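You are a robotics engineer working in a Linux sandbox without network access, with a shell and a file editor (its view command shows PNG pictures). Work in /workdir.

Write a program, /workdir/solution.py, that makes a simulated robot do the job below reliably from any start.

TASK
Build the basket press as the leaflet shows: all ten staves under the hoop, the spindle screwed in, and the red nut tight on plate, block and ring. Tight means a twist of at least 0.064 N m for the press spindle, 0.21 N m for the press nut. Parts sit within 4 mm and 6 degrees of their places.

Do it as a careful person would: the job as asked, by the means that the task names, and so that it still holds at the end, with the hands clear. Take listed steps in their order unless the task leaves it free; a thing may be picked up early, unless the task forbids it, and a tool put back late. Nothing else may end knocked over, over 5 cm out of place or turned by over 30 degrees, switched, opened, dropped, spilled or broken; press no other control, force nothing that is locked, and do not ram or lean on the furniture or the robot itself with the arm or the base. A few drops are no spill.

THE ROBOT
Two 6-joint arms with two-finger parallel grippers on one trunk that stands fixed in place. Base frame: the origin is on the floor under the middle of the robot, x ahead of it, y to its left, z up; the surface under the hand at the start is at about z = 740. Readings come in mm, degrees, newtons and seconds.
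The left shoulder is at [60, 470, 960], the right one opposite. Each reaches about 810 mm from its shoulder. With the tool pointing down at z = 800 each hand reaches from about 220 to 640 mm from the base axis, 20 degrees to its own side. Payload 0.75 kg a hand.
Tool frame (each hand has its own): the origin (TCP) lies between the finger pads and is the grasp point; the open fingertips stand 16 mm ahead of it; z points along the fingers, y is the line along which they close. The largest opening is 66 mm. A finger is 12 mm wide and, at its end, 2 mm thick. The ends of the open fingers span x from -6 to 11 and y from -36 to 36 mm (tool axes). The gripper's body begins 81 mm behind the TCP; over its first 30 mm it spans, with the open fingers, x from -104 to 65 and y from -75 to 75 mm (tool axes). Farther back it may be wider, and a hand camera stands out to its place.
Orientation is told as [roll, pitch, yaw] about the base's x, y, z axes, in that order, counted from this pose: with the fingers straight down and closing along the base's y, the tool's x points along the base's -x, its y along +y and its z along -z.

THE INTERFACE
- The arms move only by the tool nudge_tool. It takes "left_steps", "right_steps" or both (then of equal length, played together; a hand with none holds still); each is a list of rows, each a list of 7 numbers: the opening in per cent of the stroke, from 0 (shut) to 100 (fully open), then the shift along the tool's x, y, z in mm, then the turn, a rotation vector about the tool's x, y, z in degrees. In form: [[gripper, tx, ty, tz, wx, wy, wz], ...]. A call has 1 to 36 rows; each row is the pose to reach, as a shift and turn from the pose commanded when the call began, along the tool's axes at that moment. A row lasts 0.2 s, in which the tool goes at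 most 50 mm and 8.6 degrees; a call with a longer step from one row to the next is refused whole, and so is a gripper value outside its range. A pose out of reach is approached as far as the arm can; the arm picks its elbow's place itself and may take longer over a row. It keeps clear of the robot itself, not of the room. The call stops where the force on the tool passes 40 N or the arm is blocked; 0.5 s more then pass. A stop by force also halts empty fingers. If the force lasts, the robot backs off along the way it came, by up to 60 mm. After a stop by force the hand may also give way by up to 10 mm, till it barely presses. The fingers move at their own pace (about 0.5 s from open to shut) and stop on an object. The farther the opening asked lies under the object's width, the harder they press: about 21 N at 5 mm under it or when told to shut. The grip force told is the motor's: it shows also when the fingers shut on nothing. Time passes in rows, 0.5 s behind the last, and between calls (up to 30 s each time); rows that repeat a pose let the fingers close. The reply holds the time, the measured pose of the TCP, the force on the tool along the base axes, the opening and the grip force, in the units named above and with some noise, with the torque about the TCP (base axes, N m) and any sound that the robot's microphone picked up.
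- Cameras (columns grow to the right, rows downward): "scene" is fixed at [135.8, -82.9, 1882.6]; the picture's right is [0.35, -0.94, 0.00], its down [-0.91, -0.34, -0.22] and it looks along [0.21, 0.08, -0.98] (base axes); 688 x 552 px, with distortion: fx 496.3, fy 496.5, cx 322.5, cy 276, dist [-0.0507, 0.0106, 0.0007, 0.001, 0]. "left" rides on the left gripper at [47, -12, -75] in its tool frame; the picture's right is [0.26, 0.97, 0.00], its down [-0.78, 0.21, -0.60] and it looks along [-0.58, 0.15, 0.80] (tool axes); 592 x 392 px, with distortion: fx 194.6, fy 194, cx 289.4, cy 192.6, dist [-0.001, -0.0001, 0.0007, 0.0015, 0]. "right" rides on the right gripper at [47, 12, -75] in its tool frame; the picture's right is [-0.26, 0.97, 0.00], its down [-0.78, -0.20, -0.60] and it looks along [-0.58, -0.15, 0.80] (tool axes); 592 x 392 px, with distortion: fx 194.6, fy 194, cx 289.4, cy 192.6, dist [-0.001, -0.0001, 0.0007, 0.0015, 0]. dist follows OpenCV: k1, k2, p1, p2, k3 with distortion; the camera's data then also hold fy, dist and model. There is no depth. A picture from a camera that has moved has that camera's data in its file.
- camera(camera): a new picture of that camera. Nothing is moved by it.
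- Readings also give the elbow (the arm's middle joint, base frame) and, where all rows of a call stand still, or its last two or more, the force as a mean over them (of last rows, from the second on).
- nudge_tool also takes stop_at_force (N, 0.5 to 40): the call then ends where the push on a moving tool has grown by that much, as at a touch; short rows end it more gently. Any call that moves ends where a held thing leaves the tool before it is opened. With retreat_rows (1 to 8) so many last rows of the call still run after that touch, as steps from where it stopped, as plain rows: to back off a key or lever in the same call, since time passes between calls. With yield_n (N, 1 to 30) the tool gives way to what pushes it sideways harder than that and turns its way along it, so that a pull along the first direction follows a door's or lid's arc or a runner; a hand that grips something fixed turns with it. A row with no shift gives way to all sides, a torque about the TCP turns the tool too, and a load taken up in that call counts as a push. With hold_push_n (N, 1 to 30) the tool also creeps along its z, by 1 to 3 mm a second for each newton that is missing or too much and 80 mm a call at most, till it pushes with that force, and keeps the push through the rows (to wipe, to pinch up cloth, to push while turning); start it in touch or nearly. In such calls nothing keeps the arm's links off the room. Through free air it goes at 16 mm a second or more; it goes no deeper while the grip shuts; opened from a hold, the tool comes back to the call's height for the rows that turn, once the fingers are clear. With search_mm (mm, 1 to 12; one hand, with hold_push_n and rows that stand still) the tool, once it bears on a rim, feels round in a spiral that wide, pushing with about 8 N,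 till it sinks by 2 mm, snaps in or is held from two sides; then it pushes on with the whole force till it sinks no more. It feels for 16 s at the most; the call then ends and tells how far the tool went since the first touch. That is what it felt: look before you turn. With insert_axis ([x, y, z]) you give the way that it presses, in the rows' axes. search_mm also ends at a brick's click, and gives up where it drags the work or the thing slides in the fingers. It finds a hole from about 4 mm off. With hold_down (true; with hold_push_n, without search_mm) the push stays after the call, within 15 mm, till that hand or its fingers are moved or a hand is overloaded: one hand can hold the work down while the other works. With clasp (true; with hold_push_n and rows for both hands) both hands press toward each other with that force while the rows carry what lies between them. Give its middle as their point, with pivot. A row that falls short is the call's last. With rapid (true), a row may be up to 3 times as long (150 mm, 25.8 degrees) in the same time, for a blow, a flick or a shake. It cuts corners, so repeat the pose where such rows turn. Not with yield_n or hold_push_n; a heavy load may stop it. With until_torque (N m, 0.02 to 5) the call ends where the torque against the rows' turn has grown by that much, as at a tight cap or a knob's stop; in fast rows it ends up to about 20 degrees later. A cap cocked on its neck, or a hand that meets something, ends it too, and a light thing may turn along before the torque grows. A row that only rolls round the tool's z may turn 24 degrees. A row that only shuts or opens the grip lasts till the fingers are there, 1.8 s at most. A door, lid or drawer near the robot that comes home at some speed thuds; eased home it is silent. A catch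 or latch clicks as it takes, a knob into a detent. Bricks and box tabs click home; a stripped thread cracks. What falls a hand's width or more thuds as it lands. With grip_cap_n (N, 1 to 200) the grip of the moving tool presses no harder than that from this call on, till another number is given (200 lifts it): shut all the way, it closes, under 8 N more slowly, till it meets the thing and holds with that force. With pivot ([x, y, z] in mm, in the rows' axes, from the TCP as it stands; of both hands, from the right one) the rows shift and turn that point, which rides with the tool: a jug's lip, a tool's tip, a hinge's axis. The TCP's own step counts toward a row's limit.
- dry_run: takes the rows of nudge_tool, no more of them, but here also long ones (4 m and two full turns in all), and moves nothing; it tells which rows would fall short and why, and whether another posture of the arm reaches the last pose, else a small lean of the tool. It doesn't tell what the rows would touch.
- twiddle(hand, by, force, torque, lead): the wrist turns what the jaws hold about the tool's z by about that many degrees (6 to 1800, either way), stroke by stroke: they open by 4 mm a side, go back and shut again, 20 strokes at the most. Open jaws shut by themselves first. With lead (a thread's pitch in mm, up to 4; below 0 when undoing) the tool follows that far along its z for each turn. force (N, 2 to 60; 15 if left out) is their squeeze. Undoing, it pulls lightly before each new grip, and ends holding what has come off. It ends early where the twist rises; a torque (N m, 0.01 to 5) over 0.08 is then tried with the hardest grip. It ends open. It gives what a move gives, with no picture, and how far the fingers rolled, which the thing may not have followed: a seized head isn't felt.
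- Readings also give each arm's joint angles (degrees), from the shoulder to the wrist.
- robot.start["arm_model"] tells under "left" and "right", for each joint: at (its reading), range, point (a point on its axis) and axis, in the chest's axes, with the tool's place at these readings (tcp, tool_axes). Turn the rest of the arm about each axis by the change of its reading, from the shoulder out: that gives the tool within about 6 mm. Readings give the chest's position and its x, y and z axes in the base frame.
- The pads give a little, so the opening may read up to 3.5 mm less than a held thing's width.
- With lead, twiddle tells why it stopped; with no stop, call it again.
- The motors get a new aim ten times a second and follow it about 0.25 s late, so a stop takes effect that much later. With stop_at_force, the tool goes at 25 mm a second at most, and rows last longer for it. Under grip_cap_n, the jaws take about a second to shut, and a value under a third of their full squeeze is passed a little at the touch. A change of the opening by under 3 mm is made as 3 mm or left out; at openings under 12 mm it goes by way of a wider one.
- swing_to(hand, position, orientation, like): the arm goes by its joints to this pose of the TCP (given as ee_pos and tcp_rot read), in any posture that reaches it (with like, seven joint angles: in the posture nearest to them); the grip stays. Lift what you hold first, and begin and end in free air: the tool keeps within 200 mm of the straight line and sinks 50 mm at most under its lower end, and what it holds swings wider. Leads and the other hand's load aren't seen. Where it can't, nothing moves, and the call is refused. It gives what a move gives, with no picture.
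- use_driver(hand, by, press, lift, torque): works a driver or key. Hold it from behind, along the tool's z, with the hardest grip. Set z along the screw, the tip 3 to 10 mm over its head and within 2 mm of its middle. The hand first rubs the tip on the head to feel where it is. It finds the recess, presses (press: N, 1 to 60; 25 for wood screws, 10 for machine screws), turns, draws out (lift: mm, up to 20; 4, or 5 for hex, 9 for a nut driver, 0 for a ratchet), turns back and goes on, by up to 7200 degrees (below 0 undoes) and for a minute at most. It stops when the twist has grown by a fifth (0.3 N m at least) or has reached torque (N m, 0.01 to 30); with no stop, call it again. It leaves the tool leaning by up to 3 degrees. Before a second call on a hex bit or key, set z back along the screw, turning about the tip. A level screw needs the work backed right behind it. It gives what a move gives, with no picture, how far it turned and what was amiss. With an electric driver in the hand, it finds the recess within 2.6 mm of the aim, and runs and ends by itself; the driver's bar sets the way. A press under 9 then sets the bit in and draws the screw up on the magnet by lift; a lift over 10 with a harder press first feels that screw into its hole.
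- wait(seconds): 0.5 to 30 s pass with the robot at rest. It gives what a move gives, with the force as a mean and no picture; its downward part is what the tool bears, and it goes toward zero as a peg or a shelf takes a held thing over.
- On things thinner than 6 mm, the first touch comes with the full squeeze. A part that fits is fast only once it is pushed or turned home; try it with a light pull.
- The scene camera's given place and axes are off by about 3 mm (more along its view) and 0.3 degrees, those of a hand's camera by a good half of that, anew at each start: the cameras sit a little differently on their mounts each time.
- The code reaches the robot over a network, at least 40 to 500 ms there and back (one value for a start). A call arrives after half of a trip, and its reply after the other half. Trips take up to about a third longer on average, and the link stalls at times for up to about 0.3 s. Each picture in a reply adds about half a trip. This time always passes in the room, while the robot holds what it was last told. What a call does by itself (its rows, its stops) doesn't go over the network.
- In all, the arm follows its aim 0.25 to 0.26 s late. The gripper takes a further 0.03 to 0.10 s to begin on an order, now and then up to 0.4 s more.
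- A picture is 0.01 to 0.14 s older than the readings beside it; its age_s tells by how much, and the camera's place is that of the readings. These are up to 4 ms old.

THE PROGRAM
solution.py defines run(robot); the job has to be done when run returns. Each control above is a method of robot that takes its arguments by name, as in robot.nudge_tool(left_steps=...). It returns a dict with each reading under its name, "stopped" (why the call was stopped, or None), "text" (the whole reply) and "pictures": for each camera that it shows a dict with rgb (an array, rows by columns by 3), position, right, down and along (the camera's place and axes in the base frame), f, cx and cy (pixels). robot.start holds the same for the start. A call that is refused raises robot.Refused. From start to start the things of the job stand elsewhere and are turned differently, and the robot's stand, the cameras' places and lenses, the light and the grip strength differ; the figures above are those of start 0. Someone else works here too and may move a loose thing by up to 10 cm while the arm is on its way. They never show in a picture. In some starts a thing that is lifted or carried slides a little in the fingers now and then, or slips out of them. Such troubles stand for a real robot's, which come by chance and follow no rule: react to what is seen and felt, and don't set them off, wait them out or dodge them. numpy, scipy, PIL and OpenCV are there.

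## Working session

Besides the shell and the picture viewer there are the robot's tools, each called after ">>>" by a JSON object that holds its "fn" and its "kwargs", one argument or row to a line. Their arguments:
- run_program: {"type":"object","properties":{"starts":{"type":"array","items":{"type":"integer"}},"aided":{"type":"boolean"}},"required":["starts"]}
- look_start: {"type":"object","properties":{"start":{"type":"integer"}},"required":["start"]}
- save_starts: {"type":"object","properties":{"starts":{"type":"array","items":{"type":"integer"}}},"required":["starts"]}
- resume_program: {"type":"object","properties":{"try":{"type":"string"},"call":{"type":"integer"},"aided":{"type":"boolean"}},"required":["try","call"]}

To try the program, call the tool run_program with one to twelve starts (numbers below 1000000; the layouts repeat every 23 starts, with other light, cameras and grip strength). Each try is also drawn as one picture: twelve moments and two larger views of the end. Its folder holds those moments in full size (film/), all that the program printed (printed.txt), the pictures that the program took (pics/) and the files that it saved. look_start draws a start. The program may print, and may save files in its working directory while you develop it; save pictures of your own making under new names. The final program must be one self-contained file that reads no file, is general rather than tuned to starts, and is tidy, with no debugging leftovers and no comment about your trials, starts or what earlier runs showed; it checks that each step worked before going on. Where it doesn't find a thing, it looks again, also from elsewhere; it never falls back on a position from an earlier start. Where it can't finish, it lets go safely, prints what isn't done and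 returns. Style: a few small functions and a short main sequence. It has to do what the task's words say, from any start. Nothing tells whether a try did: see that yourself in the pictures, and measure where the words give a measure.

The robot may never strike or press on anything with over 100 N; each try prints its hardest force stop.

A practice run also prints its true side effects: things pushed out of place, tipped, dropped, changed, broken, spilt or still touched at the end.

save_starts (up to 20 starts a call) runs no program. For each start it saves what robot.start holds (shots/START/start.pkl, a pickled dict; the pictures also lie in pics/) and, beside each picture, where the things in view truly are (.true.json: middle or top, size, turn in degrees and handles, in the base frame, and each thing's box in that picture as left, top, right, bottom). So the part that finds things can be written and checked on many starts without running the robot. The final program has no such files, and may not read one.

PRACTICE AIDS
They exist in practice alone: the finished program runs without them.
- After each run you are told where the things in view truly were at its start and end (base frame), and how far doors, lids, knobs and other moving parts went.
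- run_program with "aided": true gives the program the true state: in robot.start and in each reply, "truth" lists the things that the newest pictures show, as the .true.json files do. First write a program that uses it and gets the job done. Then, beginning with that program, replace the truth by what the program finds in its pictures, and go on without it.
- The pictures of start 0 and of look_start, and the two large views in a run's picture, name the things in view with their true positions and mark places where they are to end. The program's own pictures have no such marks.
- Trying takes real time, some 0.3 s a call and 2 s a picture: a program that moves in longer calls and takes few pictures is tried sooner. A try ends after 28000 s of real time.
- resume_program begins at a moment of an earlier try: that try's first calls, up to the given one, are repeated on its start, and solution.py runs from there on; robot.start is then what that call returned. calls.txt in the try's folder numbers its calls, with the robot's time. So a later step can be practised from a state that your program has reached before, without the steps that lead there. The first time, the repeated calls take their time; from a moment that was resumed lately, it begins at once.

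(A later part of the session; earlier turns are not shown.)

```bash
cd /workdir && ls -la . src dev runs | head -120 && cat src/a_geometry.py
```

```text
.:
total 40
drwxr-xr-x  9 agent agent 4096 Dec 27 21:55 .
drwxr-xr-x 22 root  root  4096 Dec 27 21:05 ..
drwxr-xr-x  3 agent agent 4096 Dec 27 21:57 dev
drwxr-xr-x  2 agent agent 4096 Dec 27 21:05 pics
drwxr-xr-x 15 agent agent 4096 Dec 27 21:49 runs
drwxr-xr-x 42 agent agent 4096 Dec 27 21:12 shots
-rw-r--r--  1 agent agent 1256 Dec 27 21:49 solution.py
drwxr-xr-x  2 agent agent 4096 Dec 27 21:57 src
drwxr-xr-x  3 agent agent 4096 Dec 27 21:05 start0
drwxr-xr-x  2 agent agent 4096 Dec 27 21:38 view

dev:
total 127136
drwxr-xr-x 3 agent agent     4096 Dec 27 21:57 .
drwxr-xr-x 9 agent agent     4096 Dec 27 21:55 ..
-rw-r--r-- 1 agent agent      278 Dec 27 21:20 C0.pkl
-rw-r--r-- 1 agent agent 66881371 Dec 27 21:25 V.pkl
-rw-r--r-- 1 agent agent 63166172 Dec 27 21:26 V2.pkl
drwxr-xr-x 2 agent agent     4096 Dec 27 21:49 __pycache__
-rw-r--r-- 1 agent agent     4614 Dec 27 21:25 ba.py
-rw-r--r-- 1 agent agent     1117 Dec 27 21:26 ba2.py
-rw-r--r-- 1 agent agent     1145 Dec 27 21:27 ba3.py
-rw-r--r-- 1 agent agent     1323 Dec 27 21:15 basepos.py
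-rw-r--r-- 1 agent agent      570 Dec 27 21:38 crop.py
-rw-r--r-- 1 agent agent     3679 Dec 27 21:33 ctl.py
-rw-r--r-- 1 agent agent     2200 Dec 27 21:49 ctl2.py
-rw-r--r-- 1 agent agent      695 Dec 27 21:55 g1.py
-rw-r--r-- 1 agent agent     2452 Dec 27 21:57 g2.py
-rw-r--r-- 1 agent agent     2266 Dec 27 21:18 kin.py
-rw-r--r-- 1 agent agent      783 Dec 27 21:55 lib.py
-rw-r--r-- 1 agent agent      712 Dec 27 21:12 mont.py
-rw-r--r-- 1 agent agent      703 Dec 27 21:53 mont2.py
-rw-r--r-- 1 agent agent     1911 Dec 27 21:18 rob.py
-rw-r--r-- 1 agent agent      839 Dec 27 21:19 sheet.py
-rw-r--r-- 1 agent agent      856 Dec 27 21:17 t1.py
-rw-r--r-- 1 agent agent     1862 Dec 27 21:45 t10.py
-rw-r--r-- 1 agent agent      775 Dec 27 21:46 t11.py
-rw-r--r-- 1 agent agent     1002 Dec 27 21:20 t2.py
-rw-r--r-- 1 agent agent     2232 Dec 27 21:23 t3.py
-rw-r--r-- 1 agent agent     1469 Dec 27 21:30 t4.py
-rw-r--r-- 1 agent agent      679 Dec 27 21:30 t5.py
-rw-r--r-- 1 agent agent      845 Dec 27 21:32 t6.py
-rw-r--r-- 1 agent agent      635 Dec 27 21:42 t7.py
-rw-r--r-- 1 agent agent      685 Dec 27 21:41 t8.py
-rw-r--r-- 1 agent agent     2443 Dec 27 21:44 t9.py
-rw-r--r-- 1 agent agent      678 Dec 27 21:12 tab.py
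-rw-r--r-- 1 agent agent     3982 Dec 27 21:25 vis.py

runs:
total 60
drwxr-xr-x 15 agent agent 4096 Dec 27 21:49 .
drwxr-xr-x  9 agent agent 4096 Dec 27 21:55 ..
drwxr-xr-x  3 agent agent 4096 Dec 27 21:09 002_start1
drwxr-xr-x  4 agent agent 4096 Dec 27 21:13 004_start0
drwxr-xr-x  4 agent agent 4096 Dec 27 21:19 005_start0
drwxr-xr-x  4 agent agent 4096 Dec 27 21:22 006_start0
drwxr-xr-x  4 agent agent 4096 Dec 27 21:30 007_start0
drwxr-xr-x  4 agent agent 4096 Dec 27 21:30 007_start1
drwxr-xr-x  4 agent agent 4096 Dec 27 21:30 007_start2
drwxr-xr-x  4 agent agent 4096 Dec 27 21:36 008_start0
drwxr-xr-x  4 agent agent 4096 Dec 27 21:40 009_start0
drwxr-xr-x  4 agent agent 4096 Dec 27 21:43 010_start0
drwxr-xr-x  4 agent agent 4096 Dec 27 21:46 011_start0
drwxr-xr-x  4 agent agent 4096 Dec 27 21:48 012_start0
drwxr-xr-x  4 agent agent 4096 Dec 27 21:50 013_start0

src:
total 36
drwxr-xr-x 2 agent agent  4096 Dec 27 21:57 .
drwxr-xr-x 9 agent agent  4096 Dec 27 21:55 ..
-rw-r--r-- 1 agent agent  9123 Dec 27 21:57 a_geometry.py
-rw-r--r-- 1 agent agent  3274 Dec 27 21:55 b_models.py
-rw-r--r-- 1 agent agent 11618 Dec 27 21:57 c_vision.py
"""Builds the basket press: ten staves, hoop, spindle, plate, block, ring and nut.

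Every part has a small solid model. A Kalman filter fits the models' edges to the
pictures and so learns both where things are and how each arm errs. A planner picks
hand, grip and path against the same models. Units: mm, radians, newtons.
"""
from collections import namedtuple
from functools import lru_cache
from itertools import product

import cv2
import numpy as np
from numpy import cos, pi, radians, sin
from numpy.linalg import norm
from scipy.spatial import ConvexHull
from scipy.spatial.transform import Rotation

# ---------------------------------------------------------------- poses and kinematics

UP = np.array([0, 0, 1.])
DOWNWARD = np.diag([-1., 1, -1])
SHOULDER = {'left': np.array([60., 470, 960]), 'right': np.array([60., -470, 960])}
JOINT_SIGN = {'left': np.array([-1., 1, 1, -1, 1, -1]), 'right': np.ones(6)}
JOINT_AXIS = [2, 1, 1, 2, 1, 2]
JOINT_OFFSET = [(0, 0, 0), (0, 0, 0), (59.55, 0, 300), (0, 0, 200), (0, 0, 100), (0, 0, 105)]
JOINT_LOW, JOINT_HIGH = radians([-170, -100, 17, -168, -100, -168]), radians([170, 69, 170, 168, 122, 168])
HAND_LENGTH = 199.75


def rot(axis, angle):
    c, s = cos(angle), sin(angle)
    return np.array([[[1, 0, 0], [0, c, -s], [0, s, c]], [[c, 0, s], [0, 1, 0], [-s, 0, c]],
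                     [[c, -s, 0], [s, c, 0], [0, 0, 1]]][axis], float)


def pose(R=None, p=(0, 0, 0)):
    T = np.eye(4)
    T[:3, 3] = p
    if R is not None:
        T[:3, :3] = R
    return T


def flat(x, y, z, yaw=0.):
    return pose(rot(2, yaw), (x, y, z))


def twist(x):
    return pose(cv2.Rodrigues(np.array(x[3:], float))[0], x[:3])


def inv(T):
    return pose(T[:3, :3].T, -T[:3, :3].T @ T[:3, 3])


def tf(T, points):
    return np.asarray(points) @ T[:3, :3].T + T[:3, 3]


def shifted(T, by):
    return pose(T[:3, :3], T[:3, 3] + by)


def rotvec(R):
    return Rotation.from_matrix(R).as_rotvec()


def heading(v):
    return np.arctan2(v[1], v[0])


def blend(A, B, s):
    turn = twist(np.r_[0, 0, 0, s * rotvec(A[:3, :3].T @ B[:3, :3])])
    return shifted(A @ turn, s * (B[:3, 3] - A[:3, 3]))


def leaning(azimuth, tilt, roll=0.):
    """Tool axes for fingers that lean by tilt from straight down toward azimuth."""
    return rot(2, azimuth) @ rot(1, -tilt) @ DOWNWARD @ rot(2, roll)


def frames(side, q):
    """The six joint frames and, last, the tool frame."""
    out = [pose(p=SHOULDER[side])]
    for axis, offset, angle in zip(JOINT_AXIS, JOINT_OFFSET, q):
        out.append(out[-1] @ pose(rot(axis, angle), offset))
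    return out[1:] + [out[-1] @ pose(p=(0, 0, HAND_LENGTH - 105))]


def fk(side, q):
    return frames(side, q)[-1]


def jacobian(side, q, point=None):
    chain = frames(side, q)
    point = chain[-1][:3, 3] if point is None else point
    axes = np.array([f[:3, a] for f, a in zip(chain, JOINT_AXIS)])
    return np.c_[np.cross(axes, point - np.array([f[:3, 3] for f in chain[:6]])), axes].T


def ik(side, T, near=None):
    """Joint angles for a tool pose (the wrist posture closest to near), or None."""
    wrist = T[:3, 3] - HAND_LENGTH * T[:3, 2] - SHOULDER[side]
    upper, kink = norm(JOINT_OFFSET[2]), np.arctan2(JOINT_OFFSET[2][0], 300)
    c = (wrist @ wrist - upper ** 2 - 300 ** 2) / (600 * upper)
    if abs(c) > 1:
        return None
    bend = np.arccos(c)
    lift = np.arctan2(norm(wrist[:2]), wrist[2]) - np.arctan2(300 * sin(bend), upper + 300 * c) - kink
    M = (rot(2, heading(wrist)) @ rot(1, lift + bend + kink)).T @ T[:3, :3]
    found = [np.array([heading(wrist), lift, bend + kink, heading(s * M[:, 2]), s * np.arccos(np.clip(M[2, 2], -1, 1)),
                       np.arctan2(s * M[2, 1], -s * M[2, 0])]) for s in (1, -1)]
    found = [q for q in found if (q > JOINT_LOW).all() and (q < JOINT_HIGH).all()]
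    return min(found, key=lambda q: abs(q[3]) if near is None else abs(q - near).sum(), default=None)


def gravity_load(side, q):
    """The torque of the arm's weight on each joint, in units of hand weight times metres."""
    chain = frames(side, q)
    load = np.zeros(6)
    for joints, centre, mass in ((2, chain[2][:3, 3], .87), (4, chain[4][:3, 3], 1.73), (6, tf(chain[5], (-21, 0, 0)), 1)):
        for j in range(joints):
            lever, axis = centre - chain[j][:3, 3], chain[j][:3, JOINT_AXIS[j]]
            load[j] += mass * (lever[0] * axis[1] - lever[1] * axis[0]) / 1000
    return load


# ---------------------------------------------------------------- solids

def line_points(a, b, spacing):
    return np.linspace(a, b, int(norm(np.subtract(b, a)) / spacing) + 2)


def circle_points(radius, z, n):
    a = np.linspace(0, 2 * pi, n + 1)
    return np.c_[radius * cos(a), radius * sin(a), np.full(n + 1, z)]


class Hull:
    """A convex solid. Its edges are polylines that may show in a picture."""

    def __init__(self, corners, edges=()):
        hull = ConvexHull(corners)
        self.planes, self.lines = np.unique(hull.equations.round(5), axis=0), list(edges)
        ends = [hull.points[np.intersect1d(hull.simplices[i], hull.simplices[j])]
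                for i, around in enumerate(hull.neighbors) for j in around
                if i < j and hull.equations[i, :3] @ hull.equations[j, :3] < .9999]
        self.cloud = np.vstack([line_points(a, b, 5) for a, b in ends])

    def distance(self, points):
        return (points @ self.planes[:, :3].T + self.planes[:, 3]).max(1)

    def hides(self, eye, points, pad):
        rate = (points - eye) @ self.planes[:, :3].T + 1e-9
        t = (pad - self.planes[:, :3] @ eye - self.planes[:, 3]) / rate
        return np.where(rate < 0, t, 0).max(1).clip(0) < np.where(rate > 0, t, 1).min(1).clip(None, 1)

    def edges(self, eye):
        return self.lines


def box(xs, ys, zs, bevel=None, T=np.eye(4)):
    """A box; with a bevel given, its edges are looked for in pictures, that far inside."""
    edges = []
    if bevel is not None:
        inner = tf(T, list(product(*[(a + bevel, b - bevel) for a, b in (xs, ys, zs)])))
        edges = [inner[[i, i + step]] for step in (1, 2, 4) for i in range(8) if not i & step]
    return Hull(tf(T, list(product(xs, ys, zs))), edges)


class Tube:
    """A cylinder along the z of T, with a bore. Rims are its circles (radius, z) that show."""

    def __init__(self, radius, bottom, top, bore=0., rims=None, sides=True, T=np.eye(4)):
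        self.radius, self.bottom, self.top, self.bore, self.sides = radius, bottom, top, bore, sides
        self.T, self.back = T, inv(T)
        radii = [radius, bore] if bore else [radius]
        self.rims = list(product(radii, (bottom, top))) if rims is None else rims
        levels = np.linspace(bottom, top, int((top - bottom) / 12) + 2)
        self.cloud = tf(T, np.vstack([circle_points(r, z, int(r) + 6) for r in radii for z in levels]))

    def distance(self, points):
        x, y, z = tf(self.back, points).T
        r = np.hypot(x, y)
        return np.max([r - self.radius, (self.bore or -1e3) - r, z - self.top, self.bottom - z], axis=0)

    def hides(self, eye, points, pad):
        eye = tf(self.back, eye)
        d = tf(self.back, points) - eye + 1e-9
        a, b = (d[:, :2] ** 2).sum(1), d[:, :2] @ eye[:2]
        root = np.sqrt((b * b - a * (eye[:2] @ eye[:2] - (self.radius + pad) ** 2)).clip(0))
        low, high = np.sort([(z - eye[2]) / d[:, 2] for z in (self.bottom - pad, self.top + pad)], axis=0)
        t0, t1 = np.maximum(low, (-b - root) / a).clip(0), np.minimum(high, (-b + root) / a).clip(None, 1)
        widest = np.maximum(*[norm(eye[:2] + t[:, None] * d[:, :2], axis=1) for t in (t0, t1)])
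        return (t0 < t1) & (widest > self.bore - pad)

    def edges(self, eye):
        eye = tf(self.back, eye)
        lines = [circle_points(r, z, 72) for r, z in self.rims]
        if self.sides and norm(eye[:2]) > self.radius:
            spread = np.arccos(self.radius / norm(eye[:2]))
            for a in heading(eye) + np.array([spread, -spread]):
                lines.append([(self.radius * cos(a), self.radius * sin(a), z) for z in (self.bottom, self.top)])
        return [tf(self.T, line) for line in lines]


class Body:
    """Solids that move as one."""

    def __init__(self, *solids):
        self.solids = solids
        self.cloud = np.vstack([s.cloud for s in solids])
        self.low, self.high = self.cloud.min(0), self.cloud.max(0)
        self.middle, self.radius = (self.low + self.high) / 2, norm(self.high - self.low) / 2

    def distance(self, points, limit):
        points = points[((points > self.low - limit) & (points < self.high + limit)).all(1)]
        return min(limit, *(s.distance(points).min() for s in self.solids)) if len(points) else limit


def clearance(movers, obstacles, limit=12.):
    """The least gap, up to limit, between two lists of (body, pose)."""
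    gap = limit
    for (a, A), (b, B) in product(movers, obstacles):
        if norm(tf(A, a.middle) - tf(B, b.middle)) < a.radius + b.radius + gap:
            T = inv(B) @ A
            gap = min(gap, b.distance(tf(T, a.cloud), limit), a.distance(tf(inv(T), b.cloud), limit))
    return gap
```

```bash
cd /workdir && cat src/b_models.py && cat src/c_vision.py
```

```text
# ---------------------------------------------------------------- the parts (origin: middle of the foot)

TABLE = 740.
FLOOR, COLLAR = 42., 60.          # heights above the table of the base's floor and of its pocket mouths
POCKET_RADIUS = 56.6
POCKETS = [flat(0, 0, 0, radians(a)) @ flat(POCKET_RADIUS, 0, FLOOR, pi / 2) for a in range(0, 360, 36)]
SLOTS = [flat(x, y, 10) for y in (-40, 40) for x in (-84, -42, 0, 42, 84)]


def outline(xs, ys, z, T=np.eye(4)):
    corners = tf(T, [(xs[0], ys[0], z), (xs[1], ys[0], z), (xs[1], ys[1], z), (xs[0], ys[1], z)])
    return [corners[[i - 1, i]] for i in range(4)]


def base_body():
    marks = outline((-85.5, -72.1), (-27.9, 27.9), FLOOR)
    for pocket in POCKETS:
        marks += outline((-15.07, 15.07), (-6.45, 6.45), COLLAR - FLOOR, pocket)
    return Body(Tube(92, 0, FLOOR, rims=[(5, FLOOR)], sides=False),
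                Tube(100, 30, 58.5, 94.2, rims=[(100, 58.5), (94.2, 58.5)], sides=False),
                Tube(69, FLOOR, COLLAR, 47.5, rims=[], sides=False),
                Hull(list(product((-126, -90), (-8, 8), (20, 42))), marks))


def nut_body():
    along_x = pose(rot(1, pi / 2), (0, 0, 18))
    wings = [Tube(4.5, a, b, rims=[], T=along_x) for a, b in ((-40, -15), (15, 40))]
    balls = [Tube(7, a, b, rims=[], sides=False, T=along_x) for a, b in ((-53, -40), (40, 53))]
    return Body(Tube(15, 0, 26, 7), *wings, *balls)


BODIES = {
    'base': base_body(),
    'rack': Body(box((-115, 115), (-60, 60), (0, 10), 0), *[box((-110, 110), (y - 12, y + 12), (10, 30)) for y in (-40, 40)]),
    'stave': Body(box((-14, 14), (-5, 5), (0, 100), .4)),
    'hoop': Body(Tube(69, 0, 19, 65, rims=[(69, 0), (69, 19)]), Tube(69, 15, 19, 52, rims=[(52, 19)], sides=False)),
    'holder': Body(box((-30, 30), (-30, 30), (0, 6), 0), Tube(17, 6, 40, 7.5)),
    'spindle': Body(Tube(7, 9, 146), Tube(4, 0, 9)),
    'plate': Body(Tube(46, 0, 12), Tube(20, 12, 88, 8)),
    'block': Body(Tube(26, 0, 22, 8)),
    'ring': Body(Tube(18, 0, 10, 8)),
    'nut': nut_body(),
}

# ---------------------------------------------------------------- the robot's shape

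CAMERA = {side: pose(Rotation.from_matrix(np.array([[.26 * s, .97, 0], [-.78, .205 * s, -.6], [-.58, .15 * s, .8]]).T)
                     .as_matrix(), (47, -12 * s, -75)) for side, s in (('left', 1), ('right', -1))}
FINGER = np.array([(-1, 0, 16.5), (11, 0, 16.5), (-1, 2.5, 16.5), (11, 2.5, 16.5), (21, 2, -38), (21, 19, -38),
                   (-23, 2, -57), (-23, 26, -57), (24, 2, -57), (24, 26, -57)])
PALM = Body(box((-28, 28), (-78, 78), (-102, -69)), box((-109, -25), (-27, 27), (-135, -77)),
            box((25, 69), (-34, 34), (-108, -68)), box((-32, 32), (-40, 40), (-225, -100)))
FOREARM = Body(box((-32, 32), (-36, 36), (-20, 300)))
UPPER_ARM = Body(box((-35, 75), (-45, 45), (0, 330)))


@lru_cache(None)
def fingers(opening):
    knuckle = np.array(list(product((-25, 29), (2, 27), (-70, -48))))
    return Body(*[Hull((part + (0, opening / 2, 0)) * (1, s, 1)) for part in (FINGER, knuckle) for s in (1, -1)])


def arm_bodies(side, q, opening, tool=None):
    chain = frames(side, q)
    tool = chain[-1] if tool is None else tool
    return [(fingers(round(opening)), tool), (PALM, tool), (FOREARM, chain[2]), (UPPER_ARM, chain[1])]
# ---------------------------------------------------------------- what is known, and how well

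def adjoint(T):
    """Turns a small motion given in the frame T into one about the base's origin."""
    R = T[:3, :3]
    return np.block([[R, np.cross(T[:3, 3], R.T).T], [np.zeros((3, 3)), R]])


class Belief:
    """Mean and covariance of all the small errors."""

    def __init__(self):
        self.x, self.P = np.zeros(0), np.zeros((0, 0))

    def add(self, size):
        self.x, self.P = np.pad(self.x, (0, size)), np.pad(self.P, (0, size))
        return np.arange(len(self.x) - size, len(self.x))

    def fade(self, index, sigma, keep=0.):
        """Keeps only that share of what was known of these errors."""
        self.x[index] *= keep
        self.P[index] *= keep
        self.P[:, index] *= keep
        self.P[index, index] += (1 - keep ** 2) * np.square(sigma)


class Frame:
    """A pose that is known up to a small error, alone or riding on a parent."""

    def __init__(self, belief):
        self.belief, self.index = belief, belief.add(6)
        self.parent = self.pivot = self.rest = None

    def put(self, T, sigma, parent=None, pivot=None):
        """Sets the pose within the parent; sigma (mm, degrees) counts in the frame pivot."""
        self.parent, self.pivot = parent, T if pivot is None else pivot
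        self.rest = inv(self.pivot) @ T
        self.belief.fade(self.index, np.r_[sigma[:3], radians(sigma[3:])])

    def local(self):
        return self.pivot @ twist(self.belief.x[self.index]) @ self.rest

    def pose(self):
        return self.parent.pose() @ self.local() if self.parent else self.local()

    def motion(self):
        """How this frame moves with each error."""
        M = self.parent.motion() if self.parent else np.zeros((6, len(self.belief.x)))
        M[:, self.index] += adjoint(self.pose() @ inv(self.rest))
        return M


class Thing(Frame):
    def __init__(self, belief, kind):
        super().__init__(belief)
        self.kind, self.body = kind, BODIES[kind]


class Linkage:
    """Where a hand truly is: joints have offsets, bend under load and have play."""
    SIGMA = radians([.4, .5, .6, 1.2, 2, 1.5, .2, .3, 8, 8, 25, .4, .4, .4])
    STRAY = np.r_[.5, .5, .5, radians([.25, .25, .3])]

    def __init__(self, belief, side, q):
        self.belief, self.side, self.q = belief, side, q
        self.index, self.stray = belief.add(14), belief.add(6)
        belief.fade(self.index, self.SIGMA)
        belief.fade(self.stray, self.STRAY)

    def note(self, q):
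        self.belief.fade(self.stray, self.STRAY, np.exp(-norm(q - self.q) / .8))
        self.q = q

    def basis(self, q):
        load = gravity_load(self.side, q)
        return np.c_[np.eye(6), np.diag(load)[:, 1:], np.diag(np.tanh(load / [1, 1, 1, .01, .01, .004]))[:, 3:]]

    def pose(self, q=None):
        q, x = self.q if q is None else q, self.belief.x
        wrist = pose(p=(0, 0, -HAND_LENGTH))
        return fk(self.side, q + self.basis(q) @ x[self.index]) @ wrist @ twist(x[self.stray]) @ inv(wrist)

    def motion(self):
        M = np.zeros((6, len(self.belief.x)))
        M[:, self.index] = jacobian(self.side, self.q, np.zeros(3)) @ self.basis(self.q)
        M[:, self.stray] = adjoint(self.pose() @ pose(p=(0, 0, -HAND_LENGTH)))
        return M

    def solve(self, T, near=None):
        """The joint readings at which the tool truly stands at T, or None."""
        q = ik(self.side, T, self.q if near is None else near)
        for _ in range(2):
            if q is not None:
                q = ik(self.side, T @ inv(self.pose(q)) @ fk(self.side, q), q)
        return q


# ---------------------------------------------------------------- pictures

def camera_pose(picture):
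    axes = np.array([picture['right'], picture['down'], picture['along']]).T
    return pose(Rotation.from_matrix(axes).as_matrix(), picture['position'])


Fit = namedtuple('Fit', 'share count surprise uv normal offset found owner')


class View:
    """One picture, with the frame of its camera and a list of what may hide things."""

    def __init__(self, picture, camera, occluders):
        self.picture, self.camera, self.occluders = picture, camera, occluders
        self.image = cv2.GaussianBlur(picture['rgb'].astype(np.float32), (0, 0), .6)

    def project(self, points, C):
        p, local = self.picture, tf(inv(C), points)
        x, y = (local[..., i] / np.maximum(local[..., 2], 1.) for i in (0, 1))
        k1, k2, p1, p2, _ = p['dist']
        r = np.minimum(x * x + y * y, 4)
        radial = 1 + k1 * r + k2 * r * r
        return np.stack([p['f'] * (x * radial + 2 * p1 * x * y + p2 * (r + 2 * x * x)) + p['cx'],
                         p['fy'] * (y * radial + p1 * (r + 2 * y * y) + 2 * p2 * x * y) + p['cy']], -1)

    def inside(self, uv):
        return ((uv > 3) & (uv < np.array(self.image.shape[1::-1]) - 4)).all(-1)

    def sample(self, uv, image=None):
        maps = uv.reshape(len(uv), -1, 2).astype(np.float32)
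        image = self.image if image is None else image
        return cv2.remap(image, maps, None, cv2.INTER_CUBIC, borderMode=cv2.BORDER_REPLICATE).reshape(*uv.shape[:-1], -1)

    def pieces(self, body, T, C, length=7):
        """Short pieces of the edges that the body doesn't hide itself: three points each, in its frame."""
        eye, out = tf(inv(T), C[:3, 3]), []
        for line in (np.asarray(line) for solid in body.solids for line in solid.edges(eye)):
            n = int(np.clip(norm(np.diff(self.project(tf(T, line), C), axis=0), axis=1).sum() / length + .5, 1, 48))
            at = (np.arange(n)[:, None] + [.22, .5, .78]) / n * (len(line) - 1)
            out.append(np.stack([np.interp(at, range(len(line)), line[:, i]) for i in range(3)], -1))
        out = np.vstack(out)
        return out[~np.any([s.hides(eye, out[:, 1], -.6) for s in body.solids], axis=0)]

    def in_sight(self, points, C, skip=()):
        eye, seen = C[:3, 3], self.inside(self.project(points, C))
        for body, T, owner in self.occluders():
            ray, to = points - eye, tf(T, body.middle) - eye
            along = (ray @ to / (ray * ray).sum(1)).clip(0, 1)
            near = seen & (norm(along[:, None] * ray - to, axis=1) < body.radius + 2)
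            if owner not in skip and near.any():
                pad = .8 if isinstance(owner, Linkage) else -.3
                hidden = [s.hides(tf(inv(T), eye), tf(inv(T), points[near]), pad) for s in body.solids]
                seen[near] = ~np.any(hidden, axis=0)
        return seen

    def edgelets(self, things):
        """Pixels, normals, sensitivity to every error, scale (px per mm) and owner of the visible pieces."""
        C, moved, out = self.camera.pose(), self.camera.motion(), []
        for k, thing in enumerate(things):
            T = thing.pose()
            points = tf(T, self.pieces(thing.body, T, C))
            uv = self.project(points, C)
            keep = self.in_sight(points[:, 1], C, [thing]) & (norm(uv[:, 2] - uv[:, 0], axis=1) > 1)
            middle, uv = points[keep, 1], uv[keep]
            normal = (uv[:, 2] - uv[:, 0])[:, ::-1] * [1, -1]
            normal /= norm(normal, axis=1, keepdims=True)
            pull = ((self.project(middle[:, None] + .01 * np.eye(3), C) - uv[:, 1:2]) * normal[:, None]).sum(2) / .01
            H = np.c_[pull, np.cross(middle, pull)] @ (thing.motion() - moved)
            out.append((uv, normal, H, norm(pull, axis=1), np.full(len(uv), k)))
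        return [np.concatenate(column) for column in zip(*out)]

    def contrast(self, uv, normal, reach):
        """Offsets across each piece, and the colour step there as a multiple of the least that counts."""
        s = np.arange(-reach - .5, reach + .6, .5)
        colour = self.sample(uv[:, :, None] + s[:, None] * normal[:, None, None]).mean(1)
        return s[1:-1], norm(colour[:, 2:] - colour[:, :-2], axis=2) / (3 + .025 * colour[:, 1:-1].mean(2))

    def search(self, uv, normal, A, rng):
        """The errors, in units of sigma, under which the most pieces fall on edges."""
        U, S, V = np.linalg.svd(A, full_matrices=False)
        wide = S / np.sqrt(len(A)) > .25
        if not wide.any():
            return np.zeros(A.shape[1])
        B, V = (U * S)[:, wide], V[wide]
        reach = int(np.clip(3.5 * np.percentile(norm(B, axis=1), 90), 3, 40))
        step = self.contrast(uv, normal, reach)[1]
        step = step / (step + 2.5)
        step = (step - cv2.blur(step, (17, 1))).astype(np.float32)
        rows, pixel = np.arange(len(A)), np.sqrt(len(A)) / S[wide]
        swarm = np.r_[np.zeros((1, len(V))), rng.normal(size=(2500, len(V))) * 1.3]
        for blur, kept in ((1.2, 60), (1, 30), (.7, 15), (.4, 8), (.2, 1)):
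            at = np.rint(2 * (swarm @ B.T + reach)).astype(int).clip(0, 4 * reach)
            score = cv2.GaussianBlur(step, (11, 1), 2 * blur)[rows, at].sum(1) - .2 * (swarm ** 2).sum(1)
            best = swarm[np.argsort(-score)[:kept]]
            jitter = np.minimum(pixel * 1.2 * blur, .5)
            swarm = np.r_[best, best[rng.integers(kept, size=700)] + rng.normal(size=(700, len(V))) * jitter]
        return best[0] @ V

    def peaks(self, uv, normal):
        """For each piece the offset and strength of the nearest edge."""
        s, step = self.contrast(uv, normal, 3)
        before, here, after = step[:, :-2], step[:, 1:-1], step[:, 2:]
        merit = np.where((here >= before) & (here > after), np.sqrt(here) * np.exp(-s[1:-1] ** 2 / 3), 0)
        rows, i = np.arange(len(uv)), merit.argmax(1)
        a, b, c = before[rows, i], here[rows, i], after[rows, i]
        return s[i + 1] + (.25 * (c - a) / np.maximum(2 * b - a - c, 1e-6)).clip(-.3, .3), b * (merit[rows, i] > 0)

    def fit(self, things, least=.45, commit=True):
        """Fits the things' edges. Returns the share of them found, and learns from them if that is enough."""
        belief = self.camera.belief
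        start, rng = belief.x.copy(), np.random.default_rng(0)
        uv, normal, H, scale, owner = self.edgelets(things)
        if len(uv) < 6:
            return None
        used = np.flatnonzero(abs(H).max(0) > 1e-6)
        values, vectors = np.linalg.eigh(belief.P[np.ix_(used, used)] * np.outer(*[abs(H[:, used]).max(0)] * 2))
        vectors, values = vectors[:, values > 1e-6], values[values > 1e-6]
        root = belief.P[:, used] @ (abs(H[:, used]).max(0)[:, None] * vectors / np.sqrt(values))
        z = self.search(uv, normal, H @ root, rng)
        for _ in range(3):
            belief.x = start + root @ z
            uv, normal, H, scale, owner = self.edgelets(things)
            if len(uv) < 6:
                belief.x = start
                return None
            offset, strength = self.peaks(uv, normal)
            A, left, spread = H @ root, offset, np.hypot(.3, .2 * scale)
            wanted = offset + A @ z
            for _ in range(4):
                weight = strength ** 2 / (strength ** 2 + 3) / (1 + (left / (1.5 * spread)) ** 2) ** 2 / (1.5 * spread) ** 2
                information = np.eye(len(z)) + A.T @ (weight[:, None] * A)
                z = np.linalg.solve(information, A.T @ (weight * wanted))
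                left = wanted - A @ z
        found = (strength > 1) & (abs(left) < 2 * spread)
        self.last = Fit(found.mean(), found.sum(), norm(z), uv[:, 1], normal, offset, found, owner)
        belief.x = start
        if found.mean() >= least and commit:
            belief.x = start + root @ z
            belief.P = belief.P - root @ (np.eye(len(z)) - np.linalg.inv(information)) @ root.T
        return found.mean()
```

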